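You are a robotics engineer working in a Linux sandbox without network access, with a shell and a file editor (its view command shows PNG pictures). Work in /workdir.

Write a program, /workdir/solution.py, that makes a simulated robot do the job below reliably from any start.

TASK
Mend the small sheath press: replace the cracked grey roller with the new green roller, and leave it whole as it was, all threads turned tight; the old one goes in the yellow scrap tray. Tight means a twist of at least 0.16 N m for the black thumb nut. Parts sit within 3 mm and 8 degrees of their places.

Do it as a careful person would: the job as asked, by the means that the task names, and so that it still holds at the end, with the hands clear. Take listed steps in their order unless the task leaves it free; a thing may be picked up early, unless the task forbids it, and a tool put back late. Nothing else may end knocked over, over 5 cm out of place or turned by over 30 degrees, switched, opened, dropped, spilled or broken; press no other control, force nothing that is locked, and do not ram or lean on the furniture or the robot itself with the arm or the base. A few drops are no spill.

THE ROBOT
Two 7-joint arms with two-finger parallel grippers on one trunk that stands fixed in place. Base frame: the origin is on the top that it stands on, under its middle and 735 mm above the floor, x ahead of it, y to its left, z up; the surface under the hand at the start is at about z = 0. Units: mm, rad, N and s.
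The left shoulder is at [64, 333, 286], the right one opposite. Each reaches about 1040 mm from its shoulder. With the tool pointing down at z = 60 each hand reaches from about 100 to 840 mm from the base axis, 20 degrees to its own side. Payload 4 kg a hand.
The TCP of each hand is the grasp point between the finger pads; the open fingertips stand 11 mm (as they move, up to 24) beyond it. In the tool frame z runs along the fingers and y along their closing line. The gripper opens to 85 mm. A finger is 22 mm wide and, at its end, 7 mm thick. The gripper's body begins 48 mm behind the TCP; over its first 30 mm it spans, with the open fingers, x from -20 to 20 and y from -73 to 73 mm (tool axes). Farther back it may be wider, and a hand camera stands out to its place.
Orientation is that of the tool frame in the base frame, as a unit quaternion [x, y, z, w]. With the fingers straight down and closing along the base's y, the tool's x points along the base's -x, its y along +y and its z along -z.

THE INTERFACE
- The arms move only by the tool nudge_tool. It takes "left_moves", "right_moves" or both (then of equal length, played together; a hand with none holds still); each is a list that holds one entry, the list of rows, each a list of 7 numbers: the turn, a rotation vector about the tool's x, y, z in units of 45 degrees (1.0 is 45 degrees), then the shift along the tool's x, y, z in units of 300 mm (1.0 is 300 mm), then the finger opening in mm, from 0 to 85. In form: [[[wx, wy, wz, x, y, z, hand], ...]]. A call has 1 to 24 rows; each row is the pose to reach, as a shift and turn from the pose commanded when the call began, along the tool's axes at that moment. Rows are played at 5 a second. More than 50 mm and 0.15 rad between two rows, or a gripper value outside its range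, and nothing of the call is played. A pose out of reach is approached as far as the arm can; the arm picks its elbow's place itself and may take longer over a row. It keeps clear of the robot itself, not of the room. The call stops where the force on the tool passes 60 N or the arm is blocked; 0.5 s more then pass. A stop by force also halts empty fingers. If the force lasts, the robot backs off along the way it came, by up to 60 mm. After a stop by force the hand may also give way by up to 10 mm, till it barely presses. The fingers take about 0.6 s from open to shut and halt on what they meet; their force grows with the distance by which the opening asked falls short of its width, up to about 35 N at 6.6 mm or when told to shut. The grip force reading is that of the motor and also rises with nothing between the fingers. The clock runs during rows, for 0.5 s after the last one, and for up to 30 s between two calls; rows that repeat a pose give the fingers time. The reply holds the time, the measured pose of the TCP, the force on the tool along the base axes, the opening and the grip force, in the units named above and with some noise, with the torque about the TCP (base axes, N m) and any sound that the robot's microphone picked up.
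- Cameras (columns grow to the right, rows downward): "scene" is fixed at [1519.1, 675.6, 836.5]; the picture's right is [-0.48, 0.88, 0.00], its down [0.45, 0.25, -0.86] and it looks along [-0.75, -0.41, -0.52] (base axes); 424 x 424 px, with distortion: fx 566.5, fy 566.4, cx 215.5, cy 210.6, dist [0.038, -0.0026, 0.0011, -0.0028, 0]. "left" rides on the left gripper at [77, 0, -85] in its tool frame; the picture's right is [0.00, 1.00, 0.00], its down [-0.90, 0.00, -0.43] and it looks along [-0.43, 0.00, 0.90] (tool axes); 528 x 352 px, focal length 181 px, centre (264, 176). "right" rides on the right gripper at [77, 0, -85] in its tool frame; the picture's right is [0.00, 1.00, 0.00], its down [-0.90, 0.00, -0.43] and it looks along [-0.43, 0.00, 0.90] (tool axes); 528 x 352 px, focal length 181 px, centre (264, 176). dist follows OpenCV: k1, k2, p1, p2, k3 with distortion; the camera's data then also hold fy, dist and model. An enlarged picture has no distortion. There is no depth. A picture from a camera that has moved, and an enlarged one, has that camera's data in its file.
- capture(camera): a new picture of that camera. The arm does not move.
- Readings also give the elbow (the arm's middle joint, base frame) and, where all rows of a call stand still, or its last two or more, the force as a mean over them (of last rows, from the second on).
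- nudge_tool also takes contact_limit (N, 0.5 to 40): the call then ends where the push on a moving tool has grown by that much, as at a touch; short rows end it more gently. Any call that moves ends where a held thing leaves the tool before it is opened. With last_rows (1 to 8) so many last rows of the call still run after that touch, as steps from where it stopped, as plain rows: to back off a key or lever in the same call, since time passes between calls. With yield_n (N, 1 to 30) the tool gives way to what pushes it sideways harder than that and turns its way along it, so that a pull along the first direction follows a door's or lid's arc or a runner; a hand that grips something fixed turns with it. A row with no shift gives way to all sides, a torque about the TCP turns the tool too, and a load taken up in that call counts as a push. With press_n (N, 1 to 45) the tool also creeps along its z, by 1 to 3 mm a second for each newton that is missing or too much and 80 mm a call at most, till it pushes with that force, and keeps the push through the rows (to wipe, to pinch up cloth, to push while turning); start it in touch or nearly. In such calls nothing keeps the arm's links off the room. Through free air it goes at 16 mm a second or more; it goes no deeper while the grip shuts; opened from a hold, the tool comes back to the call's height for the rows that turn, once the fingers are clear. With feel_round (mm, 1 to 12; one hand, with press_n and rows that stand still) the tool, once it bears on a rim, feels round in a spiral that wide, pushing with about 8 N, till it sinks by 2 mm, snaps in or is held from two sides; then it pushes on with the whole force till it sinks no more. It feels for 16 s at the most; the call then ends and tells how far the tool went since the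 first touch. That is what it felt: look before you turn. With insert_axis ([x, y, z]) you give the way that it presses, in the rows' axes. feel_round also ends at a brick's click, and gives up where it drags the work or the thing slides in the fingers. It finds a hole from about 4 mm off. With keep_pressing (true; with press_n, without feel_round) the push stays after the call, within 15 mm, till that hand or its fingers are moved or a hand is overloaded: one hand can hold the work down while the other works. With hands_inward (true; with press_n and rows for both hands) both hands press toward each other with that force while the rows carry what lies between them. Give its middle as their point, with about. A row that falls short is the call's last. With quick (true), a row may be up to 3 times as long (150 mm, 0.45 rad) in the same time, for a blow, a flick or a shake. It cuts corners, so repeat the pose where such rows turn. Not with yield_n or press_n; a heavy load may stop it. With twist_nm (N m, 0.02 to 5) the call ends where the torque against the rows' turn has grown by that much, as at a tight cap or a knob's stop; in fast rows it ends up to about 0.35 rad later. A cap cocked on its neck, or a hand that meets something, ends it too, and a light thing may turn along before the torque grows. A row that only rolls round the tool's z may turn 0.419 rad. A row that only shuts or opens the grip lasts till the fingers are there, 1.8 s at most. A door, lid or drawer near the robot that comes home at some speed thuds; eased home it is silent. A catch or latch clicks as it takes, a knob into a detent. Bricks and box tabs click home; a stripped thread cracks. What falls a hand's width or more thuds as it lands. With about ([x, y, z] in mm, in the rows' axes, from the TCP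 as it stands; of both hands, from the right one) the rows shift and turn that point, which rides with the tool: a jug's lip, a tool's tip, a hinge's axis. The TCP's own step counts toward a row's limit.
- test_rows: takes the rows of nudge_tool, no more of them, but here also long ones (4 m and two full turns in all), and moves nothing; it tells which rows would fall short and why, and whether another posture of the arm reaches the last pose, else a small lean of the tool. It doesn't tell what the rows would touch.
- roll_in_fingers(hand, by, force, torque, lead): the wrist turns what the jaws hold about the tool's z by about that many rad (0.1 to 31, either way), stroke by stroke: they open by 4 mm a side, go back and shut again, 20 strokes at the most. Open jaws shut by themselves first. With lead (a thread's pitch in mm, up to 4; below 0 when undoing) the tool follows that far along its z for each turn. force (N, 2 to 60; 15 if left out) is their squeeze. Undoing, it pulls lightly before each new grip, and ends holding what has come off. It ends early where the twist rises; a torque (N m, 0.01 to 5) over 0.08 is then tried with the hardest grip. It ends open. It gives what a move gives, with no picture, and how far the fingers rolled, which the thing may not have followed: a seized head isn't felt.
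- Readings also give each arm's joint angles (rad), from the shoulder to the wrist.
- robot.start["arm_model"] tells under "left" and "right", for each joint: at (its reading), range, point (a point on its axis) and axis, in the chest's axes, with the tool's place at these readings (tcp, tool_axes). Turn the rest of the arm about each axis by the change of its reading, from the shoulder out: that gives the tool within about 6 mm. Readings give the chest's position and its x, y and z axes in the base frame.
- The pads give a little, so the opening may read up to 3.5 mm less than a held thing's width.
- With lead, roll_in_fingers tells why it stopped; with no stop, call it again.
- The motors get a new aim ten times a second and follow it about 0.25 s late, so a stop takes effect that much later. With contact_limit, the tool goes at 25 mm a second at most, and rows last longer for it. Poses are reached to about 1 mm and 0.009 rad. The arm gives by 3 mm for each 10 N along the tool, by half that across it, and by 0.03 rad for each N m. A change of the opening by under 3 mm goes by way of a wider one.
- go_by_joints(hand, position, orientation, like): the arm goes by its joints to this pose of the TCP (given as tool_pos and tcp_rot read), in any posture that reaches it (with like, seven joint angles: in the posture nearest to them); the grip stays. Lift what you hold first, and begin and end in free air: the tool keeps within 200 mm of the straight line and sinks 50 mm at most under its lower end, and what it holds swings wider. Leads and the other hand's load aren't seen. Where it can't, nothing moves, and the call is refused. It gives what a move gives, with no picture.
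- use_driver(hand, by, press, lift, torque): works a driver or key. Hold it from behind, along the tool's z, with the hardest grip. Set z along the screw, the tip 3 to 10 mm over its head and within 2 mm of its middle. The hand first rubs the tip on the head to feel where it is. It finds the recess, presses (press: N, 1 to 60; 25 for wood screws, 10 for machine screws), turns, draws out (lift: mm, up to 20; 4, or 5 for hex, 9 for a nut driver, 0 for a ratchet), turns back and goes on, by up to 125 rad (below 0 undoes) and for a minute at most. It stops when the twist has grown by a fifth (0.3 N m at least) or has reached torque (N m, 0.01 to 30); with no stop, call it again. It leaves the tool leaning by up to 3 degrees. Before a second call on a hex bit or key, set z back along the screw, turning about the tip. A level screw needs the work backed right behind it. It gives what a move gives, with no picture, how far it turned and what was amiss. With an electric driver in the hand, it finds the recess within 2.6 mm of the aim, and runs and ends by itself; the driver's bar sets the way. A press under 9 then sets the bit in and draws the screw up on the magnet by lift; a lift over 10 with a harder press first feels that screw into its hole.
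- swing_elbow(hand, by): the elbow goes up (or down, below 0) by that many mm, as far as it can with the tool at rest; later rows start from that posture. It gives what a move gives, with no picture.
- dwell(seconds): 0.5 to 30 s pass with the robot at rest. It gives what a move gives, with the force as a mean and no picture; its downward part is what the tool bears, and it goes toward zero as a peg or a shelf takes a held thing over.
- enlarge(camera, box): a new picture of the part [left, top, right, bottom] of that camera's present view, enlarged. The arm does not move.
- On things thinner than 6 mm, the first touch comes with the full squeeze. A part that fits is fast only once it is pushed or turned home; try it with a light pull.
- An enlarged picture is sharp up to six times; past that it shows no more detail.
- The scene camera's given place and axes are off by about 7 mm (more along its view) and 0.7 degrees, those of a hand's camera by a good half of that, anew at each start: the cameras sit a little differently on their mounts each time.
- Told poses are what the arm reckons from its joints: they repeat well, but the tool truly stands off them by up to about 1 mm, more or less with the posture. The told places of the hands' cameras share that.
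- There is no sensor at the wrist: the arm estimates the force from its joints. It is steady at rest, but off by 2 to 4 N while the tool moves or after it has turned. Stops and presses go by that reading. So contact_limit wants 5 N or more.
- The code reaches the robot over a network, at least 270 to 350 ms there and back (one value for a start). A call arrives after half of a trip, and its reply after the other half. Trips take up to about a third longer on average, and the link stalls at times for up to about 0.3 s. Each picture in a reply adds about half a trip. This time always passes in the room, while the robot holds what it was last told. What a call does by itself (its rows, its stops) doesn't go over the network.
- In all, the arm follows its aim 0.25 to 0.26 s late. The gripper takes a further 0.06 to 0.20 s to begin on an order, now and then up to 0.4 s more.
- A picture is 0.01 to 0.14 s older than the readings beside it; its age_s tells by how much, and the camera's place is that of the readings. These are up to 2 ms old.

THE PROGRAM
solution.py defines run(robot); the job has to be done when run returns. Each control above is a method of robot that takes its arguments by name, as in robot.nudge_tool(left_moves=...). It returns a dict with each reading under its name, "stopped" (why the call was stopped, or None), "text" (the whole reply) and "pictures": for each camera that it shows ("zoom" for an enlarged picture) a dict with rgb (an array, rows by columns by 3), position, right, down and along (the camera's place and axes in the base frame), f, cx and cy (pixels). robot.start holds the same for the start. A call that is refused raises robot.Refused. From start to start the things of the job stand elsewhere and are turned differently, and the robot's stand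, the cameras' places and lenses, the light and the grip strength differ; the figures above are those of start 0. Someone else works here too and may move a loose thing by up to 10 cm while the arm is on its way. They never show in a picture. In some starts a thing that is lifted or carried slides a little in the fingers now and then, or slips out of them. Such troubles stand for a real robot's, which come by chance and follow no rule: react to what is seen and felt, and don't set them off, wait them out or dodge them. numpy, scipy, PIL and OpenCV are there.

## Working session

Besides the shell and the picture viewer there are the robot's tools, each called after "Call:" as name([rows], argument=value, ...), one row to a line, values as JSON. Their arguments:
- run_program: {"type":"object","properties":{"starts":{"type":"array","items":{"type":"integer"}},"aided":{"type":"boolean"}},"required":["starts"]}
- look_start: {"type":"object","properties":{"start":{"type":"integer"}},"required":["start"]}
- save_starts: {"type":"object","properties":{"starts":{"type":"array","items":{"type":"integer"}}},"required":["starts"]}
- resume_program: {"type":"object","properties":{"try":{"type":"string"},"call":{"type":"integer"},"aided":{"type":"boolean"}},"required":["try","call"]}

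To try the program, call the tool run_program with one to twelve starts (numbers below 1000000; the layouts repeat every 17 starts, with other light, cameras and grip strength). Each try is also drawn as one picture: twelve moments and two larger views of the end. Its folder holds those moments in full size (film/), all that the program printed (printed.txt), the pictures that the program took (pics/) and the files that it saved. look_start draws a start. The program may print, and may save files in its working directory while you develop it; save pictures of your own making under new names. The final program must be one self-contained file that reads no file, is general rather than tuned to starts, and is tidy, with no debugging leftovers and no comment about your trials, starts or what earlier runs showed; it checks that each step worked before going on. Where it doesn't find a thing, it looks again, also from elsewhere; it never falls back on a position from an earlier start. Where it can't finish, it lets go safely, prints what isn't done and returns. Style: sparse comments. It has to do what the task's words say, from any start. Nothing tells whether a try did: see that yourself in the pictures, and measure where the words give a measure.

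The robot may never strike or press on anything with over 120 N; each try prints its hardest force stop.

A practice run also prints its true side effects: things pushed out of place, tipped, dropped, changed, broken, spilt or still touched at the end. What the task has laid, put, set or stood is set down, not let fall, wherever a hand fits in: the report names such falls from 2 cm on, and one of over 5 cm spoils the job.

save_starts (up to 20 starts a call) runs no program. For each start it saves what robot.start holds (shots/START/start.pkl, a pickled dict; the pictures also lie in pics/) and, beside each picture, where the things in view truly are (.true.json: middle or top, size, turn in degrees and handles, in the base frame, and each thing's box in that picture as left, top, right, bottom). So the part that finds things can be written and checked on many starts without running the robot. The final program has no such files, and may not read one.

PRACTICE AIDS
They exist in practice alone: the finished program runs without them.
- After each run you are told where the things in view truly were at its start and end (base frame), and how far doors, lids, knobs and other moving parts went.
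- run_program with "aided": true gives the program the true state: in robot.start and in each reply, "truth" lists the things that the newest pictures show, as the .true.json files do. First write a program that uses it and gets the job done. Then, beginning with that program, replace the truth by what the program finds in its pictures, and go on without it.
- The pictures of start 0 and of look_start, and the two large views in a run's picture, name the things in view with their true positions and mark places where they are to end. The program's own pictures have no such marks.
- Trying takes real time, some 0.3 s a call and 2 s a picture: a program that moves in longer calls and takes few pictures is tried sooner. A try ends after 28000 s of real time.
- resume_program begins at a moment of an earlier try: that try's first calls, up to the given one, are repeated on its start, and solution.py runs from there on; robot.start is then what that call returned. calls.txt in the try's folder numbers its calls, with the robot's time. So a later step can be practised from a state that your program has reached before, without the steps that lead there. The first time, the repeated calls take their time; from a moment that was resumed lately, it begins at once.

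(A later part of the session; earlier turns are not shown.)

```bash
cd /workdir; cat src/b_shapes.py src/d_vision.py; ./build.sh final; grep -n '#' solution.py; awk '{ if (length($0)>m) m=length($0) } END {print m}' solution.py
```

```text
class Box:
    def __init__(self, x, y, z, colour=None, sharp=True):
        self.low, self.high = np.sort([x, y, z], axis=1).T.astype(float)
        self.colour, self.sharp = colour, sharp

    def edges(self, eye, step):
        for k in range(3):
            i, j = (k + 1) % 3, (k + 2) % 3
            along = spread(self.low[k], self.high[k], step)
            for a, b in itertools.product((self.low[i], self.high[i]), (self.low[j], self.high[j])):
                points = np.empty((len(along), 3))
                points[:, k], points[:, i], points[:, j] = along, a, b
                yield points, np.tile(np.eye(3)[k], (len(along), 1))

    def entry(self, eye, rays):
        """The part of each ray's length at which it enters the shape, or infinity."""
        a, b = (self.low - eye) / rays, (self.high - eye) / rays
        near, far = np.minimum(a, b).max(1), np.maximum(a, b).min(1)
        return np.where((near < far) & (far > 0), near, np.inf)

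    def gap(self, points):
        beyond = np.maximum(self.low - points, points - self.high)
        return norm(np.maximum(beyond, 0)) + np.minimum(beyond.max(-1), 0)


class Rod(Box):
    """A cylinder along the given axis that fills its box."""

    def __init__(self, axis, radius, span, colour=None, at=(0, 0, 0), bore=0, bevel=0.0, sharp=True):
        limits = [np.add(at[k], span if k == axis else (-radius, radius)) for k in range(3)]
        super().__init__(*limits, colour, sharp)
        self.k, self.radius, self.bore, self.bevel = axis, radius, bore, bevel
        self.axis = np.eye(3)[axis]
        self.middle = (self.low + self.high) / 2
        self.half = (self.high - self.low)[axis] / 2

    def edges(self, eye, step):
        u, v = np.roll(self.axis, 1), np.roll(self.axis, 2)
        rims = [(self.radius - self.bevel / 2, self.half - self.bevel / 2)] + [(self.bore, self.half)] * bool(self.bore)
        for (radius, half), end in itertools.product(rims, (-1, 1)):
            a = spread(0, 2 * np.pi, min(step / radius, 0.6))[:, None]
            yield self.middle + end * half * self.axis + radius * (np.cos(a) * u + np.sin(a) * v), np.cos(a) * v - np.sin(a) * u
        out = (eye - self.middle) * (1 - self.axis)
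        if norm(out) > self.radius:
            along = spread(self.bevel - self.half, self.half - self.bevel, step)[:, None] * self.axis
            for side in (-1, 1):
                radial = turn(side * np.arccos(self.radius / norm(out)) * self.axis) @ unit(out)
                yield self.middle + self.radius * radial + along, np.tile(self.axis, (len(along), 1))

    def entry(self, eye, rays):
        start = eye - self.middle
        o, d = start * (1 - self.axis), rays * (1 - self.axis)
        a, b = (d * d).sum(1), d @ o
        square = b * b - a * (o @ o - (self.radius - self.bevel / 2) ** 2)
        root = np.sqrt(np.maximum(square, 0))
        ends = (np.array([[-1], [1]]) * (self.half - self.bevel / 2) - start[self.k]) / rays[:, self.k]
        near, far = np.maximum((-b - root) / a, ends.min(0)), np.minimum((-b + root) / a, ends.max(0))
        return np.where((square > 0) & (near < far) & (far > 0), near, np.inf)

    def gap(self, points):
        local = points - self.middle
        beyond = np.stack([norm(local * (1 - self.axis)) - self.radius, abs(local[..., self.k]) - self.half], -1)
        return norm(np.maximum(beyond, 0)) + np.minimum(beyond.max(-1), 0)


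class Seam(Box):
    """A line on a surface: a box with no thickness."""

    def edges(self, eye, step):
        length = norm(self.high - self.low)
        along = spread(0, length, step)[:, None]
        tangent = (self.high - self.low) / length
        yield self.low + along * tangent, np.tile(tangent, (len(along), 1))


@functools.lru_cache(None)
def skeleton(shapes):
    lines = [points for shape in shapes for eye in 1e4 * np.eye(3) for points, _ in shape.edges(eye, 6)]
    return np.unique(np.concatenate(lines).round(1), axis=0)


class Thing:
    def __init__(self, shapes, pose):
        self.shapes, self.pose = shapes, pose

    @property
    def place(self):
        return self.pose[:3, 3]

    @property
    def points(self):
        return apply(self.pose, skeleton(tuple(self.shapes)))

    @property
    def size(self):
        return np.ptp(skeleton(tuple(self.shapes)), axis=0)

    @property
    def middle(self):
        return apply(self.pose, skeleton(tuple(self.shapes)).min(0) + self.size / 2)

    def at(self, pose):
        twin = copy.copy(self)
        twin.pose = pose
        return twin

    def entry(self, eye, points):
        back = inverse(self.pose)
        eye = apply(back, eye)
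        rays = apply(back, points) - eye + 1e-7
        return np.array([shape.entry(eye, rays) for shape in self.shapes])

    def hides(self, eye, points):
        return (1 - self.entry(eye, points).min(0)) * norm(points - eye) > 0.5

    def edges(self, eye, step):
        local_eye = apply(inverse(self.pose), eye)
        pairs = [pair for shape in self.shapes if shape.sharp for pair in shape.edges(local_eye, step)]
        points, tangents = (np.concatenate(column) for column in zip((np.empty((0, 3)),) * 2, *pairs))
        points, tangents = apply(self.pose, points), tangents @ self.pose[:3, :3].T
        shown = ~self.hides(eye, points)
        return points[shown], tangents[shown]

    def gap(self, points):
        local = apply(inverse(self.pose), points)
        return np.min([shape.gap(local) for shape in self.shapes], axis=0)

    def clear_of(self, others, margin):
        mine = self.points
        low, high = mine.min(0) - margin - 5, mine.max(0) + margin + 5
        for other in others:
            theirs = other.points
            if (theirs.min(0) > high).any() or (theirs.max(0) < low).any():
                continue
            theirs = theirs[((theirs > low) & (theirs < high)).all(1)]
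            if other.gap(mine).min() < margin or self.gap(theirs).min(initial=margin) < margin:
                return False
        return True


LENS = frame((76.8, 0, -85), np.array([[0, 1, 0], [-0.9026, 0, -0.4305], [-0.4305, 0, 0.9026]]).T)
PICTURE, FOCAL = np.array([528, 352]), 180.8
LOOSE = (6, 6, 6, 10, 10, 10)

# Ranges of log(red / green), log(blue / green) and log(green), all relative to the work board.
COLOURS = {
    'blue': ((-0.6, -0.15), (0.25, 0.8), (-2.2, 0.1)),
    'green': ((-1.2, -0.4), (-0.8, -0.1), (-1.8, 0.4)),
    'red': ((0.65, 1.7), (-0.7, 0.3), (-2.8, -0.3)),
    'yellow': ((0.08, 0.32), (-1.9, -0.65), (-1.5, 0.5)),
    'brass': ((-0.05, 0.6), (-1.8, -0.45), (-2.2, 0.4)),
    'black': ((-0.1, 0.2), (-0.2, 0.3), (-3.5, -0.85)),
    'grey': ((-0.03, 0.12), (-0.08, 0.15), (-1.5, -0.2)),
    'steel': ((-0.12, 0.05), (0.03, 0.25), (-0.9, 0.8)),
    'board': ((-0.06, 0.08), (-0.17, 0.07), (-1.1, 0.6)),
}


class View:
    """An undistorted picture from the hand's camera."""

    mount = np.eye(4)
    white = np.array([170.0, 153, 123])

    def __init__(self, picture, opening):
        self.rgb = np.asarray(picture['rgb'], np.float32)
        self.tone = np.sqrt(self.rgb + 4)
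        self.f, self.centre = picture['f'], np.array([picture['cx'], picture['cy']]) - 0.5
        axes = np.array([picture['right'], picture['down'], picture['along']]).T
        self.told = frame(picture['position'], Rotation.from_matrix(axes).as_matrix())
        self.tool = self.told @ inverse(LENS)
        self.hand = Thing(hand(round(opening)).shapes[:-1], self.tool)
        self.maps = {}

    @property
    def camera(self):
        return self.told @ View.mount

    @property
    def eye(self):
        return self.camera[:3, 3]

    def pixels(self, points):
        local = apply(inverse(self.camera), points)
        return self.centre + self.f * local[..., :2] / np.maximum(local[..., 2:], 1)

    def within(self, pixels):
        return ((pixels > 3) & (pixels < np.array(self.rgb.shape[1::-1]) - 4)).all(-1)

    def scale(self, point):
        return self.f / max(apply(inverse(self.camera), point)[2], 40)

    def sample(self, image, points):
        pixels = np.float32(self.pixels(points)).reshape(len(points), -1, 2)
        return cv2.remap(image, pixels, None, cv2.INTER_LINEAR).reshape(points.shape[:-1] + image.shape[2:])

    def shown(self, points, others):
        keep = self.within(self.pixels(points))
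        for other in [*others, self.hand]:
            keep[keep] = ~other.hides(self.eye, points[keep])
        return keep

    def outline(self, thing, others):
        """The thing's visible edge points, with their pixels and their normals in the picture."""
        scale = self.scale(thing.place)
        points, tangents = thing.edges(self.eye, np.clip(5 / scale, 1, 5))
        pixels = self.pixels(points)
        along = self.pixels(points + 0.1 * tangents) - pixels
        keep = self.shown(points, others) & (norm(along) > 0.02 * scale)
        return points[keep], pixels[keep], unit(along[keep]) @ [[0, 1], [-1, 0]]

    def surface(self, thing, others):
        """Visible points on the thing's faces, with the colour that each should have."""
        corners = self.pixels(thing.points).clip(0, self.rgb.shape[1::-1])
        low, high = corners.min(0), corners.max(0) + 1
        pixels = (low + high) / 2 + grid(np.sqrt(np.prod(high - low) / 400), *(high - low) / 2)
        ends = apply(self.camera, np.c_[(pixels - self.centre) / self.f, np.ones(len(pixels))])
        entries = thing.entry(self.eye, ends)
        colours = np.array([shape.colour or '' for shape in thing.shapes])[entries.argmin(0)]
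        hit = np.isfinite(entries.min(0)) & (colours != '')
        points = self.eye + (ends[hit] - self.eye) * entries.min(0)[hit, None]
        keep = self.shown(points, others)
        return points[keep], colours[hit][keep]

    def colour_map(self, colour):
        if colour not in self.maps:
            red, green, blue = np.log((cv2.GaussianBlur(self.rgb, None, 1) + 4) / (View.white + 4)).transpose(2, 0, 1)
            excess = 0
            for value, (low, high) in zip((red - green, blue - green, green), COLOURS[colour]):
                excess += (np.maximum(np.maximum(low - value, value - high), 0) / (0.15 * (high - low))) ** 2
            self.maps[colour] = np.float32(np.exp(-excess))
        return self.maps[colour]

    def edge_map(self, blur):
        """Edge strength by doubled direction, spread over so many pixels."""
        key = round(2 * np.log2(max(blur, 1)))
        if key not in self.maps:
            tone = cv2.GaussianBlur(self.tone, None, 0.8)
            gx, gy = (cv2.Sobel(tone, -1, *order, ksize=3, scale=0.25) for order in ((1, 0), (0, 1)))
            field = np.stack([(gx * gx - gy * gy).sum(2), (2 * gx * gy).sum(2)], -1)
            field /= norm(field)[..., None] + 0.6 ** 2
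            self.maps[key] = cv2.GaussianBlur(field, None, 2 ** (key / 2)) * 2 ** (key / 2) * 0.7
        return self.maps[key]

    def find_edges(self, pixels, normals, reach):
        """For each point, the way along its normal to the likeliest edge nearby, and that edge's strength."""
        half = int(2.5 * reach) + 4
        offsets = np.arange(-half, half + 1)
        line = pixels[:, None] + offsets[:, None] * normals[:, None]
        along = normals[:, None, ::-1] * [1, -1]
        profile = np.mean([cv2.remap(self.tone, np.float32(line + k * along), None, cv2.INTER_LINEAR, None, cv2.BORDER_REPLICATE)
                           for k in (-2, -1, 0, 1, 2)], axis=0)
        slope = norm(profile[:, 2:] - profile[:, :-2])
        left, middle, right = slope[:, :-2], slope[:, 1:-1], slope[:, 2:]
        where = offsets[2:-2] + (0.5 * (right - left) / np.maximum(2 * middle - left - right, 1e-6)).clip(-1, 1)
        strength = np.where((middle >= left) & (middle > right), middle ** 2 / (middle ** 2 + 0.5 ** 2), 0)
        best = np.argmax(strength * np.exp(-0.5 * (where / reach) ** 2), axis=1)[:, None]
        return np.take_along_axis(where, best, 1)[:, 0], np.take_along_axis(strength, best, 1)[:, 0]

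    def edge_scores(self, thing, shifts, step, others):
        points, _, normals = self.outline(thing, others)
        if len(points) < 8:
            return np.zeros(len(shifts))
        some = slice(None, None, len(points) // 120 + 1)
        points, (nx, ny) = points[some], normals[some].T
        found = self.sample(self.edge_map(0.5 * step * self.scale(thing.place)), points + shifts[:, None])
        return (found[..., 0] @ (nx * nx - ny * ny) + found[..., 1] @ (2 * nx * ny)) / len(points)

    def colour_scores(self, thing, shifts, others):
        points, colours = self.surface(thing, others)
        scores = []
        for colour in set(colours):
            patch = points[colours == colour]
            patch = patch[::len(patch) // (50 if len(shifts) > 1 else 400) + 1]
            scores.append(self.sample(self.colour_map(colour), patch + shifts[:, None]).mean(1))
        return np.mean(scores or [np.zeros(len(shifts))], axis=0)

    def match(self, thing, others):
        """How well the thing's outline and colours agree with the picture, from 0 to 1."""
        points, pixels, normals = self.outline(thing, others)
        if len(points) < 12:
            return 0.0
        reach = max(0.5 * self.scale(thing.place), 1.2)
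        offset, strength = self.find_edges(pixels, normals, reach)
        edges = np.mean(strength * np.exp(-0.5 * (offset / reach) ** 2))
        return edges * min(1, 0.3 + self.colour_scores(thing, np.zeros((1, 3)), others)[0])

    def likely(self, thing, shifts):
        """Those of the shifts that put the thing's middle most among its colour."""
        blur = 0.2 * thing.size[:2].mean() * self.scale(thing.middle)
        amount = self.sample(cv2.GaussianBlur(self.colour_map(thing.shapes[0].colour), None, blur), thing.middle + shifts)
        best = np.argsort(-amount)[:5000]
        return shifts[best[amount[best] > 0.005]]

    def refine(self, thing, poses, shifts, slack, others, count=2):
        """The match and pose of the best fit found round the given poses."""
        trials = [thing.at(pose) for pose in guesses([self], thing, poses, shifts, 2, others, count)]
        for trial in trials:
            fit([self], [trial], [slack], others, reach=2)
        return max(((self.match(trial, others), trial.pose) for trial in trials), key=lambda entry: entry[0])


def guesses(views, thing, poses, shifts, step, others, count, apart=3):
    """The best few of the poses, each tried at all the shifts, that differ from one another by so many mm."""
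    ranked = []
    for pose in poses:
        trial = thing.at(pose)
        scores = sum(view.edge_scores(trial, shifts, step, others) * (0.3 + view.colour_scores(trial, shifts, others))
                     for view in views)
        for _ in range(count):
            best = scores.argmax()
            ranked.append((scores[best], frame(shifts[best]) @ pose))
            scores[norm(shifts - shifts[best]) < max(3 * step, apart)] = -1
    chosen = []
    for _, pose in sorted(ranked, key=lambda entry: -entry[0]):
        points = thing.at(pose).points[::3]
        if all(thing.at(other).gap(points).max() > apart for other in chosen):
            chosen.append(pose)
        if len(chosen) == count:
            break
    return chosen


def locate(views, part, poses, others, count):
    """Ways in which the part may lie: found in the first view, then moved along that view's rays to suit the second."""
    long = part.size[0] > 100
    for pose in guesses(views[:1], part, poses, grid(2, 14, 14, 0), 2, others, count):
        trial = part.at(pose)
        fit(views[:1], [trial], [LOOSE], others, 2)
        ray, along = unit(trial.middle - views[0].eye), trial.pose[:3, 0]
        tips = np.radians(grid(part.turn_step, 24 * long)) * unit(np.cross(ray, along))
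        shifts = grid(2, 60, 20 * long) @ [ray, along]
        trial.pose = guesses(views, trial, [turn_about(trial.middle, tip) @ trial.pose for tip in tips], shifts, 2, others, 1)[0]
        for reach in (3, 1):
            fit(views, [trial], [LOOSE], others, reach)
        yield trial


def fit(views, things, slacks, others, reach, mount_slack=(0,) * 6, pads=()):
    """Moves the things, and the camera on its mount, so that their edges lie on those in the views.

    A slack holds the expected errors along and about a thing's own axes, in mm and degrees.
    Pads are pairs of a view and the finger pads in it."""
    slack = np.ravel(np.array([*slacks, mount_slack]) * [1, 1, 1, *np.radians([1, 1, 1])])
    stiffness = 1 / np.maximum(slack, 1e-6) ** 2
    total = np.zeros(len(slack))
    sightings = [(view, thing, k) for view in views for k, thing in enumerate(things)]
    sightings += [(view, thing, len(things)) for view, thing in pads]
    for width in [*np.geomspace(reach, 0.4, 6), 0.4, 0.4]:
        rows, errors, weights = [np.zeros((0, len(slack)))], [[]], [[]]
        for view, thing, k in sightings:
            points, pixels, normals = view.outline(thing, [*things[:k], *things[k + 1:], *others])
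            if not len(points):
                continue
            scale = view.scale(points.mean(0))
            offset, strength = view.find_edges(pixels, normals, max(width * scale, 1.2))
            local = apply(inverse(view.camera), points)
            pull = np.c_[normals, -(normals * local[:, :2]).sum(1) / local[:, 2]] * view.f / local[:, 2:]
            push = pull @ view.camera[:3, :3].T @ thing.pose[:3, :3]
            row = np.zeros((len(points), len(slack)))
            row[:, 6 * k:6 * k + 6] = np.c_[push, np.cross(apply(inverse(thing.pose), points), push)]
            row[:, -6:] = -np.c_[pull, np.cross(local, pull)]
            noise = max(0.8 * width * scale, 0.8)
            rows.append(row / noise)
            errors.append(offset / noise)
            weights.append(strength / 4)
        rows, errors, weights = np.concatenate(rows), np.concatenate(errors), np.concatenate(weights)
        step = np.zeros(len(slack))
        for _ in range(4):
            weighted = rows.T * weights / (1 + (errors - rows @ step) ** 2) ** 2
            step = np.linalg.solve(weighted @ rows + np.diag(stiffness), weighted @ errors - stiffness * total)
        total += step
        *changes, mount_change = [frame(part[:3], turn(part[3:])) for part in step.reshape(-1, 6)]
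        for thing, change in zip(things, changes):
            thing.pose = thing.pose @ change
        if any(mount_slack):
            View.mount = View.mount @ mount_change
1664 final.py
226:# The press's frame has its origin on the work board, x along the rollers and the feed table towards +y.
374:    offset = 22  # This brings one of its holes under the camera.
432:# Ranges of log(red / green), log(blue / green) and log(green), all relative to the work board.
140
```

Call:
run_program(starts=[101,102,103,104,105,106,107,108,109,110], aided=false)

```text
start 101: the program ran to its end; ended at 1839 s after 593 calls; force stops 0; side effects: none; picture: runs/033_start101/film.png
truly, at the start (base frame, mm): green roller middle [909.0, 139.0, 32.0], turned 110.0 degrees; brass bearing block middle [658.0, 179.0, 139.0], turned 180.0 degrees; red rubber spring middle [658.0, 179.0, 154.0], turned -180.0 degrees; brass bearing block middle [502.0, 179.0, 138.0], turned -180.0 degrees; red rubber spring middle [502.0, 179.0, 153.0], turned -180.0 degrees; top bar middle [580.0, 179.0, 168.0], turned 180.0 degrees; black thumb nut middle [695.0, 179.0, 182.0], turned -180.0 degrees; black thumb nut middle [465.0, 179.0, 182.0], turned -180.0 degrees; cracked grey roller middle [580.0, 178.0, 108.0], turned 180.0 degrees; mangle scrap top [265.0, 169.0, 16.0], turned 180.0 degrees; small sheath press crank middle [567.0, 178.0, 66.0], turned to 12.6 degrees (shut 0.0, open 360.0); yellow scrap tray middle [265.0, 168.0, 27.0], turned 180.0 degrees; small sheath press middle [580.0, 191.0, 98.0], turned -180.0 degrees; sheath press leaflet middle [671.0, -117.0, 133.0], turned 170.0 degrees; repair work board middle [565.0, 211.0, 17.0], turned -180.0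 degrees
truly, at the end (base frame, mm): green roller middle [580.0, 178.0, 108.0], turned 180.0 degrees; brass bearing block middle [658.0, 179.0, 139.0], turned 180.0 degrees; red rubber spring middle [658.0, 181.0, 154.0], turned -90.0 degrees; brass bearing block middle [502.0, 180.0, 139.0], turned 180.0 degrees; red rubber spring middle [502.0, 181.0, 154.0], turned -140.0 degrees; top bar middle [580.0, 179.0, 169.0], turned 180.0 degrees; black thumb nut middle [695.0, 178.0, 182.0], turned 139.0 degrees; black thumb nut middle [465.0, 179.0, 182.0], turned 42.0 degrees; cracked grey roller middle [266.0, 168.0, 36.0], turned 90.0 degrees; mangle scrap top [265.0, 168.0, 16.0], turned 180.0 degrees; yellow scrap tray middle [265.0, 168.0, 27.0], turned 180.0 degrees; small sheath press crank middle [567.0, 177.0, 68.0], turned to 451.6 degrees (shut 0.0, open 360.0); small sheath press middle [580.0, 191.0, 98.0], turned 180.0 degrees; repair work board middle [565.0, 211.0, 17.0], turned 180.0 degrees
truly, parts that move: small sheath press crank turns from 0 (shut) to 360 (open) degrees: 12.6 at the start, 12.6 to 451.6 on the way, 451.6 at the end
looking for the green roller
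looking for the scrap tray
taking off the near nut
taking off the far nut
taking off the top bar
taking off the near block
taking off the far block
scrapping the grey roller
fitting the green roller
looking for the green roller
fitting the near block
looking for the near block
straightening the near block
straightening the near block
fitting the far block
looking for the far block
straightening the far block
fitting the top bar
looking for the top bar
looking for the near block
looking for the far block
fitting the near nut
looking for the near nut
fitting the far nut
looking for the far nut
running down the near nut
looking for the near block
looking for the far block
straightening the far block
looking for the top bar
running down the far nut
looking for the near block
looking for the far block
tightening the near nut
looking for the near nut
tightening the far nut
looking for the far nut
looking for the near nut
looking for the far nut
looking for the top bar
looking for the near block
looking for the far block
looking for the green roller
looking for the scrap tray
looking for the grey roller
straightening the far block
looking for the top bar
tightening the near nut
looking for the near nut
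tightening the far nut
looking for the far nut
looking for the near nut
looking for the far nut
looking for the top bar
looking for the near block
looking for the far block
looking for the green roller
looking for the scrap tray
looking for the grey roller
The press is mended.

start 102: the program ran to its end; ended at 1764 s after 556 calls; force stops 0; side effects: none; picture: runs/033_start102/film.png
truly, at the start (base frame, mm): green roller middle [831.0, 156.0, 32.0], turned 174.0 degrees; brass bearing block middle [658.0, 179.0, 138.0], turned 180.0 degrees; red rubber spring middle [658.0, 180.0, 153.0], turned -180.0 degrees; brass bearing block middle [502.0, 179.0, 138.0], turned -180.0 degrees; red rubber spring middle [502.0, 180.0, 153.0], turned 180.0 degrees; top bar middle [581.0, 179.0, 168.0], turned 180.0 degrees; black thumb nut middle [695.0, 179.0, 182.0], turned -180.0 degrees; black thumb nut middle [465.0, 179.0, 182.0], turned -180.0 degrees; cracked grey roller middle [580.0, 178.0, 108.0], turned -180.0 degrees; mangle scrap top [265.0, 169.0, 16.0], turned -180.0 degrees; sheath press leaflet middle [619.0, -134.0, 133.0], turned 163.0 degrees; small sheath press crank middle [567.0, 178.0, 66.0], turned to 17.7 degrees (shut 0.0, open 360.0); small sheath press middle [580.0, 191.0, 98.0], turned -180.0 degrees; yellow scrap tray middle [265.0, 168.0, 27.0], turned -180.0 degrees
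truly, at the end (base frame, mm): green roller middle [580.0, 178.0, 108.0], turned 180.0 degrees; brass bearing block middle [658.0, 179.0, 138.0], turned 180.0 degrees; red rubber spring middle [659.0, 180.0, 153.0], turned 174.0 degrees; brass bearing block middle [502.0, 180.0, 138.0], turned 180.0 degrees; red rubber spring middle [503.0, 181.0, 153.0], turned -161.0 degrees; top bar middle [581.0, 179.0, 168.0], turned 180.0 degrees; black thumb nut middle [695.0, 179.0, 182.0], turned 133.0 degrees; black thumb nut middle [465.0, 179.0, 182.0], turned 41.0 degrees; cracked grey roller middle [266.0, 169.0, 36.0], turned -90.0 degrees; mangle scrap top [265.0, 168.0, 16.0], turned 180.0 degrees; small sheath press crank middle [567.0, 180.0, 69.0], turned to 593.4 degrees (shut 0.0, open 360.0); small sheath press middle [580.0, 191.0, 98.0], turned 180.0 degrees; repair work board middle [565.0, 211.0, 17.0], turned 180.0 degrees; sheath press leaflet middle [619.0, -134.0, 133.0], turned 163.0 degrees; yellow scrap tray middle [265.0, 168.0, 27.0], turned 180.0 degrees
truly, parts that move: small sheath press crank turns from 0 (shut) to 360 (open) degrees: 17.7 at the start, 17.7 to 593.4 on the way, 593.4 at the end
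looking for the green roller
looking for the scrap tray
taking off the near nut
taking off the far nut
taking off the top bar
taking off the near block
taking off the far block
scrapping the grey roller
fitting the green roller
looking for the green roller
fitting the near block
looking for the near block
straightening the near block
fitting the far block
looking for the far block
straightening the far block
fitting the top bar
looking for the top bar
looking for the near block
looking for the far block
straightening the near block
looking for the top bar
straightening the far block
looking for the top bar
fitting the near nut
looking for the near nut
fitting the far nut
looking for the far nut
running down the near nut
looking for the near block
looking for the far block
straightening the far block
looking for the top bar
running down the far nut
looking for the near block
looking for the far block
tightening the near nut
looking for the near nut
tightening the far nut
looking for the far nut
looking for the near nut
looking for the far nut
looking for the top bar
looking for the near block
looking for the far block
looking for the green roller
looking for the scrap tray
looking for the grey roller
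centring the far block
looking for the top bar
looking for the near block
The press is mended.

start 103: the program ran to its end; ended at 1604 s after 496 calls; force stops 0; side effects: none; picture: runs/033_start103/film.png
truly, at the start (base frame, mm): green roller middle [856.0, 152.0, 32.0], turned -116.0 degrees; brass bearing block middle [658.0, 179.0, 139.0], turned -180.0 degrees; red rubber spring middle [658.0, 179.0, 153.0], turned 180.0 degrees; brass bearing block middle [502.0, 179.0, 138.0], turned 180.0 degrees; red rubber spring middle [502.0, 179.0, 153.0], turned -180.0 degrees; top bar middle [580.0, 179.0, 168.0], turned 180.0 degrees; black thumb nut middle [695.0, 179.0, 182.0], turned -180.0 degrees; black thumb nut middle [465.0, 179.0, 182.0], turned -180.0 degrees; cracked grey roller middle [580.0, 178.0, 108.0], turned -180.0 degrees; mangle scrap top [265.0, 169.0, 16.0], turned -180.0 degrees; yellow scrap tray middle [265.0, 168.0, 27.0], turned -180.0 degrees; small sheath press crank middle [567.0, 178.0, 66.0], turned to 10.8 degrees (shut 0.0, open 360.0); small sheath press middle [580.0, 191.0, 98.0], turned -180.0 degrees
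truly, at the end (base frame, mm): green roller middle [580.0, 179.0, 108.0], turned 180.0 degrees; brass bearing block middle [658.0, 178.0, 138.0], turned 180.0 degrees; red rubber spring middle [658.0, 177.0, 153.0], turned -172.0 degrees; brass bearing block middle [502.0, 178.0, 138.0], turned 180.0 degrees; red rubber spring middle [502.0, 177.0, 153.0], turned -165.0 degrees; top bar middle [580.0, 178.0, 168.0], turned 180.0 degrees; black thumb nut middle [695.0, 178.0, 182.0], turned 143.0 degrees; black thumb nut middle [465.0, 179.0, 182.0], turned 41.0 degrees; cracked grey roller middle [265.0, 168.0, 36.0], turned 90.0 degrees; mangle scrap top [265.0, 169.0, 16.0], turned 180.0 degrees; small sheath press crank middle [566.0, 178.0, 70.0], turned to 153.6 degrees (shut 0.0, open 360.0); small sheath press middle [580.0, 191.0, 98.0], turned 180.0 degrees; repair work board middle [565.0, 211.0, 17.0], turned 180.0 degrees; sheath press leaflet middle [691.0, -94.0, 133.0], turned 178.0 degrees; yellow scrap tray middle [265.0, 169.0, 27.0], turned 180.0 degrees
truly, parts that move: small sheath press crank turns from 0 (shut) to 360 (open) degrees: 10.8 at the start, 10.8 to 389.8 on the way, 153.6 at the end
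looking for the green roller
looking for the scrap tray
taking off the near nut
taking off the far nut
taking off the top bar
taking off the near block
taking off the far block
scrapping the grey roller
fitting the green roller
looking for the green roller
fitting the near block
looking for the near block
fitting the far block
looking for the far block
straightening the far block
fitting the top bar
looking for the top bar
looking for the near block
looking for the far block
fitting the near nut
looking for the near nut
fitting the far nut
looking for the far nut
running down the near nut
looking for the near block
looking for the far block
running down the far nut
looking for the near block
looking for the far block
tightening the near nut
looking for the near nut
tightening the far nut
looking for the far nut
looking for the near nut
looking for the far nut
looking for the top bar
looking for the near block
looking for the far block
looking for the green roller
looking for the scrap tray
looking for the grey roller
centring the near block
looking for the top bar
looking for the far block
centring the far block
looking for the top bar
looking for the near block
The press is mended.

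start 104: the program ran to its end; ended at 1879 s after 606 calls; force stops 0; side effects: none; picture: runs/033_start104/film.png
truly, at the start (base frame, mm): green roller middle [953.0, 132.0, 32.0], turned -179.0 degrees; brass bearing block middle [658.0, 179.0, 138.0], turned -180.0 degrees; brass bearing block middle [502.0, 179.0, 138.0], turned -180.0 degrees; top bar middle [580.0, 179.0, 168.0], turned -180.0 degrees; black thumb nut middle [695.0, 179.0, 182.0], turned -180.0 degrees; black thumb nut middle [465.0, 179.0, 182.0], turned -180.0 degrees; cracked grey roller middle [580.0, 178.0, 108.0], turned -180.0 degrees; mangle scrap top [265.0, 169.0, 16.0], turned 180.0 degrees; small sheath press crank middle [567.0, 178.0, 66.0], turned to 16.6 degrees (shut 0.0, open 360.0); small sheath press middle [580.0, 191.0, 98.0], turned -180.0 degrees; repair work board middle [565.0, 211.0, 17.0], turned -180.0 degrees; yellow scrap tray middle [265.0, 168.0, 27.0], turned 180.0 degrees
truly, at the end (base frame, mm): green roller middle [580.0, 178.0, 108.0], turned 180.0 degrees; brass bearing block middle [658.0, 178.0, 138.0], turned 180.0 degrees; red rubber spring middle [659.0, 179.0, 153.0], turned 150.0 degrees; brass bearing block middle [503.0, 179.0, 138.0], turned 180.0 degrees; red rubber spring middle [502.0, 180.0, 153.0], turned -161.0 degrees; top bar middle [581.0, 179.0, 168.0], turned 180.0 degrees; black thumb nut middle [695.0, 178.0, 182.0], turned 141.0 degrees; black thumb nut middle [465.0, 179.0, 182.0], turned 39.0 degrees; cracked grey roller middle [265.0, 168.0, 36.0], turned 90.0 degrees; mangle scrap top [265.0, 168.0, 16.0], turned -180.0 degrees; small sheath press crank middle [567.0, 178.0, 70.0],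 turned to 538.3 degrees (shut 0.0, open 360.0); small sheath press middle [580.0, 191.0, 98.0], turned 180.0 degrees; repair work board middle [565.0, 211.0, 17.0], turned 180.0 degrees; yellow scrap tray middle [265.0, 168.0, 27.0], turned -180.0 degrees
truly, parts that move: small sheath press crank turns from 0 (shut) to 360 (open) degrees: 16.6 at the start, 16.6 to 538.3 on the way, 538.3 at the end
looking for the green roller
looking for the scrap tray
taking off the near nut
taking off the far nut
taking off the top bar
taking off the near block
taking off the far block
scrapping the grey roller
fitting the green roller
fitting the green roller
looking for the green roller
fitting the near block
looking for the near block
fitting the far block
looking for the far block
fitting the top bar
looking for the top bar
looking for the near block
looking for the far block
fitting the near nut
looking for the near nut
fitting the far nut
looking for the far nut
running down the near nut
looking for the near block
looking for the far block
straightening the far block
looking for the top bar
running down the far nut
looking for the near block
looking for the far block
tightening the near nut
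looking for the near nut
tightening the far nut
looking for the far nut
looking for the near nut
looking for the far nut
looking for the top bar
looking for the near block
looking for the far block
looking for the green roller
looking for the scrap tray
looking for the grey roller
straightening the near block
looking for the top bar
tightening the near nut
looking for the near nut
tightening the far nut
looking for the far nut
looking for the near nut
looking for the far nut
looking for the top bar
looking for the near block
looking for the far block
looking for the green roller
looking for the scrap tray
looking for the grey roller
centring the near block
looking for the top bar
looking for the far block
centring the far block
looking for the top bar
looking for the near block
The press is mended.

start 105: the program ran to its end; ended at 1976 s after 527 calls; force stops 0; side effects: none; picture: runs/033_start105/film.png
truly, at the start (base frame, mm): green roller middle [899.0, 195.0, 32.0], turned 139.0 degrees; brass bearing block middle [658.0, 179.0, 138.0], turned 180.0 degrees; red rubber spring middle [657.0, 179.0, 153.0], turned -180.0 degrees; brass bearing block middle [502.0, 179.0, 138.0], turned 180.0 degrees; red rubber spring middle [503.0, 180.0, 153.0], turned -180.0 degrees; top bar middle [580.0, 179.0, 168.0], turned -180.0 degrees; black thumb nut middle [695.0, 179.0, 182.0], turned -180.0 degrees; black thumb nut middle [465.0, 179.0, 182.0], turned -180.0 degrees; cracked grey roller middle [580.0, 178.0, 108.0], turned 180.0 degrees; mangle scrap top [265.0, 169.0, 16.0], turned -180.0 degrees; small sheath press crank middle [567.0, 178.0, 66.0], turned to 16.9 degrees (shut 0.0, open 360.0); yellow scrap tray middle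 [265.0, 168.0, 27.0], turned -180.0 degrees; small sheath press middle [580.0, 191.0, 98.0], turned -180.0 degrees
truly, at the end (base frame, mm): green roller middle [579.0, 179.0, 108.0], turned -180.0 degrees; brass bearing block middle [657.0, 178.0, 138.0], turned 180.0 degrees; red rubber spring middle [657.0, 177.0, 153.0], turned -158.0 degrees; brass bearing block middle [502.0, 178.0, 138.0], turned -180.0 degrees; red rubber spring middle [502.0, 178.0, 153.0], turned 131.0 degrees; top bar middle [579.0, 178.0, 168.0], turned -180.0 degrees; black thumb nut middle [441.0, 329.0, 20.0], turned 142.0 degrees; black thumb nut middle [306.0, 350.0, 20.0], turned 16.0 degrees; cracked grey roller middle [265.0, 169.0, 36.0], turned 90.0 degrees; mangle scrap top [265.0, 169.0, 16.0], turned 180.0 degrees; small sheath press crank middle [567.0, 179.0, 66.0], turned to 352.6 degrees (shut 0.0, open 360.0); small sheath press middle [580.0, 191.0, 98.0], turned -180.0 degrees; repair work board middle [565.0, 211.0, 17.0], turned -180.0 degrees; yellow scrap tray middle [265.0, 169.0, 27.0], turned 180.0 degrees
truly, parts that move: small sheath press crank turns from 0 (shut) to 360 (open) degrees: 16.9 at the start, 16.9 to 396.4 on the way, 352.6 at the end
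 the near nut cannot be gripped where it lies
looking for the near nut
fitting the near nut
  the near nut cannot be gripped where it lies
looking for the near nut
fitting the near nut
  the near nut cannot be gripped where it lies
looking for the near nut
fitting the near nut
  the near nut cannot be gripped where it lies
looking for the near nut
fitting the near nut
  the near nut cannot be gripped where it lies
looking for the near nut
fitting the near nut
  the near nut cannot be gripped where it lies
looking for the near nut
fitting the near nut
  the near nut cannot be gripped where it lies
looking for the near nut
fitting the near nut
  the near nut cannot be gripped where it lies
looking for the near nut
fitting the near nut
  the near nut cannot be gripped where it lies
looking for the near nut
fitting the near nut
  the near nut cannot be gripped where it lies
looking for the near nut
fitting the near nut
  the near nut cannot be gripped where it lies
looking for the near nut
fitting the near nut
  the near nut cannot be gripped where it lies
looking for the near nut
fitting the near nut
  the near nut cannot be gripped where it lies
looking for the near nut
fitting the near nut
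  the near nut cannot be gripped where it lies
looking for the near nut
fitting the near nut
  the near nut cannot be gripped where it lies
looking for the near nut
fitting the near nut
  the near nut cannot be gripped where it lies
looking for the near nut
fitting the near nut
  the near nut cannot be gripped where it lies
looking for the near nut
fitting the near nut
  the near nut cannot be gripped where it lies
looking for the near nut
fitting the near nut
  the near nut cannot be gripped where it lies
looking for the near nut
fitting the near nut
  the near nut cannot be gripped where it lies
looking for the near nut
fitting the near nut
  the near nut cannot be gripped where it lies
looking for the near nut
fitting the near nut
  the near nut cannot be gripped where it lies
looking for the near nut
fitting the near nut
  the near nut cannot be gripped where it lies
looking for the near nut
fitting the near nut
  the near nut cannot be gripped where it lies
looking for the near nut
fitting the near nut
  the near nut cannot be gripped where it lies
looking for the near nut
fitting the near nut
  the near nut cannot be gripped where it lies
Not done: the near nut is not in its place; the far nut is not in its place; the near nut is not tight; the far nut is not tight

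start 106: the program ran to its end; ended at 1585 s after 495 calls; force stops 0; side effects: none; picture: runs/033_start106/film.png
truly, at the start (base frame, mm): green roller middle [928.0, 157.0, 32.0], turned 126.0 degrees; brass bearing block middle [658.0, 179.0, 138.0], turned 180.0 degrees; red rubber spring middle [658.0, 180.0, 153.0], turned -180.0 degrees; brass bearing block middle [502.0, 179.0, 138.0], turned -180.0 degrees; red rubber spring middle [502.0, 180.0, 153.0], turned -180.0 degrees; top bar middle [580.0, 179.0, 168.0], turned -180.0 degrees; black thumb nut middle [695.0, 179.0, 182.0], turned -180.0 degrees; black thumb nut middle [465.0, 179.0, 182.0], turned -180.0 degrees; cracked grey roller middle [580.0, 178.0, 108.0], turned -180.0 degrees; mangle scrap top [265.0, 169.0, 16.0], turned 180.0 degrees; yellow scrap tray middle [265.0, 168.0, 27.0], turned 180.0 degrees; small sheath press crank middle [567.0, 178.0, 66.0], turned to 16.9 degrees (shut 0.0, open 360.0); sheath press leaflet middle [696.0, -119.0, 133.0], turned 173.0 degrees; small sheath press middle [580.0, 191.0, 98.0], turned -180.0 degrees
truly, at the end (base frame, mm): green roller middle [579.0, 179.0, 108.0], turned 180.0 degrees; brass bearing block middle [657.0, 178.0, 138.0], turned 180.0 degrees; red rubber spring middle [657.0, 177.0, 153.0], turned -176.0 degrees; brass bearing block middle [502.0, 178.0, 138.0], turned 180.0 degrees; red rubber spring middle [502.0, 177.0, 153.0], turned -161.0 degrees; top bar middle [579.0, 178.0, 168.0], turned 180.0 degrees; black thumb nut middle [695.0, 178.0, 182.0], turned 139.0 degrees; black thumb nut middle [465.0, 179.0, 182.0], turned 41.0 degrees; cracked grey roller middle [264.0, 162.0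, 36.0], turned -90.0 degrees; mangle scrap top [265.0, 169.0, 16.0], turned 180.0 degrees; small sheath press crank middle [567.0, 178.0, 70.0], turned to 159.3 degrees (shut 0.0, open 360.0); small sheath press middle [580.0, 191.0, 98.0], turned 180.0 degrees; repair work board middle [565.0, 211.0, 17.0], turned 180.0 degrees; sheath press leaflet middle [696.0, -119.0, 133.0], turned 173.0 degrees
truly, parts that move: small sheath press crank turns from 0 (shut) to 360 (open) degrees: 16.9 at the start, 16.9 to 402.9 on the way, 159.3 at the end
looking for the green roller
looking for the scrap tray
taking off the near nut
taking off the far nut
taking off the top bar
taking off the near block
taking off the far block
scrapping the grey roller
fitting the green roller
looking for the green roller
fitting the near block
looking for the near block
fitting the far block
looking for the far block
fitting the top bar
looking for the top bar
looking for the near block
looking for the far block
fitting the near nut
looking for the near nut
fitting the far nut
looking for the far nut
running down the near nut
looking for the near block
looking for the far block
running down the far nut
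looking for the near block
looking for the far block
tightening the near nut
looking for the near nut
tightening the far nut
looking for the far nut
looking for the near nut
looking for the far nut
looking for the top bar
looking for the near block
looking for the far block
looking for the green roller
looking for the scrap tray
looking for the grey roller
centring the near block
  the near block cannot be gripped where it lies
looking for the near block
centring the near block
looking for the top bar
looking for the far block
The press is mended.

start 107: the program ran to its end; ended at 2796 s after 749 calls; force stops 0; side effects: none; picture: runs/033_start107/film.png
truly, at the start (base frame, mm): green roller middle [948.0, 206.0, 32.0], turned 4.0 degrees; brass bearing block middle [658.0, 179.0, 138.0], turned -180.0 degrees; red rubber spring middle [657.0, 179.0, 153.0], turned 180.0 degrees; brass bearing block middle [502.0, 179.0, 138.0], turned 180.0 degrees; red rubber spring middle [503.0, 180.0, 153.0], turned -180.0 degrees; top bar middle [581.0, 179.0, 168.0], turned -180.0 degrees; black thumb nut middle [695.0, 179.0, 182.0], turned -180.0 degrees; black thumb nut middle [465.0, 179.0, 182.0], turned -180.0 degrees; cracked grey roller middle [580.0, 178.0, 108.0], turned -180.0 degrees; mangle scrap top [265.0, 169.0, 16.0], turned 180.0 degrees; sheath press leaflet middle [647.0, -149.0, 133.0], turned -174.0 degrees; small sheath press crank middle [567.0, 178.0, 66.0], turned to 18.3 degrees (shut 0.0, open 360.0); small sheath press middle [580.0, 191.0, 98.0], turned -180.0 degrees; yellow scrap tray middle [265.0, 168.0, 27.0], turned 180.0 degrees; repair work board middle [565.0, 211.0, 17.0], turned -180.0 degrees
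truly, at the end (base frame, mm): green roller middle [580.0, 178.0, 108.0], turned 0.0 degrees; brass bearing block middle [658.0, 179.0, 138.0], turned 180.0 degrees; red rubber spring middle [658.0, 180.0, 153.0], turned 155.0 degrees; brass bearing block middle [502.0, 178.0, 138.0], turned 180.0 degrees; red rubber spring middle [502.0, 179.0, 153.0], turned -144.0 degrees; top bar middle [580.0, 178.0, 168.0], turned 180.0 degrees; black thumb nut middle [695.0, 179.0, 182.0], turned 109.0 degrees; black thumb nut middle [465.0, 179.0, 182.0], turned -97.0 degrees; cracked grey roller middle [266.0, 168.0, 36.0], turned 90.0 degrees; mangle scrap top [265.0, 169.0, 16.0], turned 180.0 degrees; small sheath press crank middle [567.0, 180.0, 68.0], turned to 982.2 degrees (shut 0.0, open 360.0); small sheath press middle [580.0, 191.0, 98.0], turned 180.0 degrees; repair work board middle [565.0, 211.0, 17.0], turned 180.0 degrees; sheath press leaflet middle [647.0, -149.0, 133.0], turned -174.0 degrees
truly, parts that move: small sheath press crank turns from 0 (shut) to 360 (open) degrees: 18.3 at the start, 18.3 to 982.2 on the way, 982.2 at the end
looking for the green roller
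looking for the scrap tray
taking off the near nut
taking off the far nut
taking off the top bar
taking off the near block
taking off the far block
scrapping the grey roller
fitting the green roller
fitting the green roller
looking for the green roller
fitting the near block
looking for the near block
straightening the near block
fitting the far block
looking for the far block
fitting the top bar
looking for the top bar
looking for the near block
looking for the far block
fitting the near nut
looking for the near nut
fitting the far nut
looking for the far nut
running down the near nut
looking for the near block
looking for the far block
running down the far nut
looking for the near block
looking for the far block
tightening the near nut
looking for the near nut
tightening the far nut
looking for the far nut
looking for the near nut
looking for the far nut
looking for the top bar
looking for the near block
looking for the far block
looking for the green roller
looking for the scrap tray
looking for the grey roller
taking off the near nut
taking off the far nut
fitting the top bar
looking for the top bar
looking for the near block
looking for the far block
fitting the near nut
looking for the near nut
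fitting the far nut
looking for the far nut
running down the near nut
looking for the near block
looking for the far block
running down the far nut
looking for the near block
looking for the far block
tightening the near nut
looking for the near nut
tightening the far nut
looking for the far nut
looking for the near nut
looking for the far nut
looking for the top bar
looking for the near block
looking for the far block
looking for the green roller
looking for the scrap tray
looking for the grey roller
centring the near block
looking for the top bar
looking for the far block
The press is mended.

start 108: the program ran to its end; ended at 1550 s after 469 calls; force stops 0; side effects: none; picture: runs/033_start108/film.png
truly, at the start (base frame, mm): green roller middle [895.0, 141.0, 32.0], turned -45.0 degrees; brass bearing block middle [658.0, 178.0, 139.0], turned 180.0 degrees; red rubber spring middle [658.0, 178.0, 154.0], turned 180.0 degrees; brass bearing block middle [502.0, 178.0, 139.0], turned -180.0 degrees; red rubber spring middle [502.0, 178.0, 154.0], turned 180.0 degrees; top bar middle [580.0, 178.0, 169.0], turned 180.0 degrees; black thumb nut middle [695.0, 179.0, 182.0], turned -180.0 degrees; black thumb nut middle [465.0, 179.0, 182.0], turned -180.0 degrees; cracked grey roller middle [580.0, 179.0, 108.0], turned 180.0 degrees; mangle scrap top [265.0, 169.0, 16.0], turned -180.0 degrees; sheath press leaflet middle [636.0, -114.0, 133.0], turned 170.0 degrees; small sheath press crank middle [567.0, 178.0, 66.0], turned to 5.1 degrees (shut 0.0, open 360.0); yellow scrap tray middle [265.0, 168.0, 27.0], turned -180.0 degrees; small sheath press middle [580.0, 191.0, 98.0], turned -180.0 degrees
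truly, at the end (base frame, mm): green roller middle [580.0, 178.0, 108.0], turned 0.0 degrees; brass bearing block middle [658.0, 179.0, 138.0], turned -180.0 degrees; red rubber spring middle [658.0, 180.0, 153.0], turned -168.0 degrees; brass bearing block middle [502.0, 179.0, 138.0], turned -180.0 degrees; red rubber spring middle [502.0, 181.0, 153.0], turned 169.0 degrees; top bar middle [579.0, 179.0, 168.0], turned 180.0 degrees; black thumb nut middle [695.0, 178.0, 182.0], turned 141.0 degrees; black thumb nut middle [465.0, 178.0, 182.0], turned 40.0 degrees; cracked grey roller middle [265.0, 169.0, 36.0], turned 90.0 degrees; mangle scrap top [265.0, 169.0, 16.0], turned 180.0 degrees; small sheath press crank middle [566.0, 177.0, 67.0], turned to -313.3 degrees (shut 0.0, open 360.0); small sheath press middle [580.0, 191.0, 98.0], turned -180.0 degrees; repair work board middle [565.0, 211.0, 17.0], turned 180.0 degrees; sheath press leaflet middle [636.0, -114.0, 133.0], turned 170.0 degrees; yellow scrap tray middle [265.0, 169.0, 27.0], turned 180.0 degrees
truly, parts that move: small sheath press crank turns from 0 (shut) to 360 (open) degrees: 5.1 at the start, -359.9 to 5.1 on the way, -313.3 at the end
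looking for the green roller
looking for the scrap tray
taking off the near nut
taking off the far nut
taking off the top bar
taking off the near block
taking off the far block
scrapping the grey roller
fitting the green roller
looking for the green roller
fitting the near block
looking for the near block
fitting the far block
looking for the far block
fitting the top bar
looking for the top bar
looking for the near block
looking for the far block
fitting the near nut
looking for the near nut
fitting the far nut
looking for the far nut
running down the near nut
looking for the near block
looking for the far block
running down the far nut
looking for the near block
looking for the far block
tightening the near nut
looking for the near nut
tightening the far nut
looking for the far nut
looking for the near nut
looking for the far nut
looking for the top bar
looking for the near block
looking for the far block
looking for the green roller
looking for the scrap tray
looking for the grey roller
centring the far block
looking for the top bar
looking for the near block
The press is mended.

start 109: the program ran to its end; ended at 2570 s after 791 calls; force stops 0; side effects: none; picture: runs/033_start109/film.png
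truly, at the start (base frame, mm): green roller middle [797.0, 275.0, 32.0], turned 42.0 degrees; brass bearing block middle [658.0, 179.0, 138.0], turned 180.0 degrees; red rubber spring middle [657.0, 180.0, 153.0], turned 180.0 degrees; brass bearing block middle [502.0, 179.0, 138.0], turned -180.0 degrees; red rubber spring middle [502.0, 180.0, 153.0], turned 180.0 degrees; top bar middle [579.0, 179.0, 168.0], turned -180.0 degrees; black thumb nut middle [695.0, 179.0, 182.0], turned -180.0 degrees; black thumb nut middle [465.0, 179.0, 182.0], turned -180.0 degrees; cracked grey roller middle [580.0, 178.0, 108.0], turned 180.0 degrees; mangle scrap top [265.0, 169.0, 16.0], turned -180.0 degrees; yellow scrap tray middle [265.0, 168.0, 27.0], turned -180.0 degrees; small sheath press crank middle [567.0, 178.0, 66.0], turned to 18.0 degrees (shut 0.0, open 360.0)
truly, at the end (base frame, mm): green roller middle [581.0, 178.0, 108.0], turned 0.0 degrees; brass bearing block middle [658.0, 179.0, 139.0], turned 180.0 degrees; red rubber spring middle [658.0, 179.0, 154.0], turned 125.0 degrees; brass bearing block middle [503.0, 179.0, 138.0], turned 180.0 degrees; red rubber spring middle [503.0, 178.0, 153.0], turned -179.0 degrees; top bar middle [581.0, 179.0, 169.0], turned 180.0 degrees; black thumb nut middle [695.0, 179.0, 182.0], turned 22.0 degrees; black thumb nut middle [465.0, 179.0, 182.0], turned -81.0 degrees; cracked grey roller middle [265.0, 162.0, 36.0], turned -90.0 degrees; mangle scrap top [265.0, 168.0, 16.0], turned -180.0 degrees; small sheath press crank middle [567.0, 180.0, 68.0], turned to 266.1 degrees (shut 0.0, open 360.0); small sheath press middle [580.0, 191.0, 98.0], turned 180.0 degrees; repair work board middle [565.0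, 211.0, 17.0], turned 180.0 degrees; yellow scrap tray middle [265.0, 168.0, 27.0], turned -180.0 degrees; sheath press leaflet middle [611.0, -114.0, 133.0], turned 177.0 degrees
truly, parts that move: small sheath press crank turns from 0 (shut) to 360 (open) degrees: 18 at the start, 18 to 495.1 on the way, 266.1 at the end
looking for the green roller
looking for the scrap tray
taking off the near nut
taking off the far nut
taking off the top bar
taking off the near block
taking off the far block
scrapping the grey roller
fitting the green roller
looking for the green roller
fitting the near block
looking for the near block
fitting the far block
looking for the far block
fitting the top bar
looking for the top bar
looking for the near block
looking for the far block
straightening the far block
looking for the top bar
straightening the far block
looking for the top bar
fitting the near nut
looking for the near nut
fitting the far nut
looking for the far nut
running down the near nut
looking for the near block
looking for the far block
straightening the near block
looking for the top bar
straightening the near block
looking for the top bar
straightening the near block
looking for the top bar
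straightening the near block
looking for the top bar
taking off the near nut
taking off the far nut
taking off the top bar
fitting the near block
looking for the near block
fitting the top bar
looking for the top bar
looking for the near block
looking for the far block
fitting the near nut
looking for the near nut
fitting the far nut
looking for the far nut
running down the near nut
looking for the near block
looking for the far block
running down the far nut
looking for the near block
looking for the far block
tightening the near nut
looking for the near nut
tightening the far nut
looking for the far nut
looking for the near nut
looking for the far nut
looking for the top bar
looking for the near block
looking for the far block
looking for the green roller
looking for the scrap tray
looking for the grey roller
centring the far block
looking for the top bar
looking for the near block
The press is mended.

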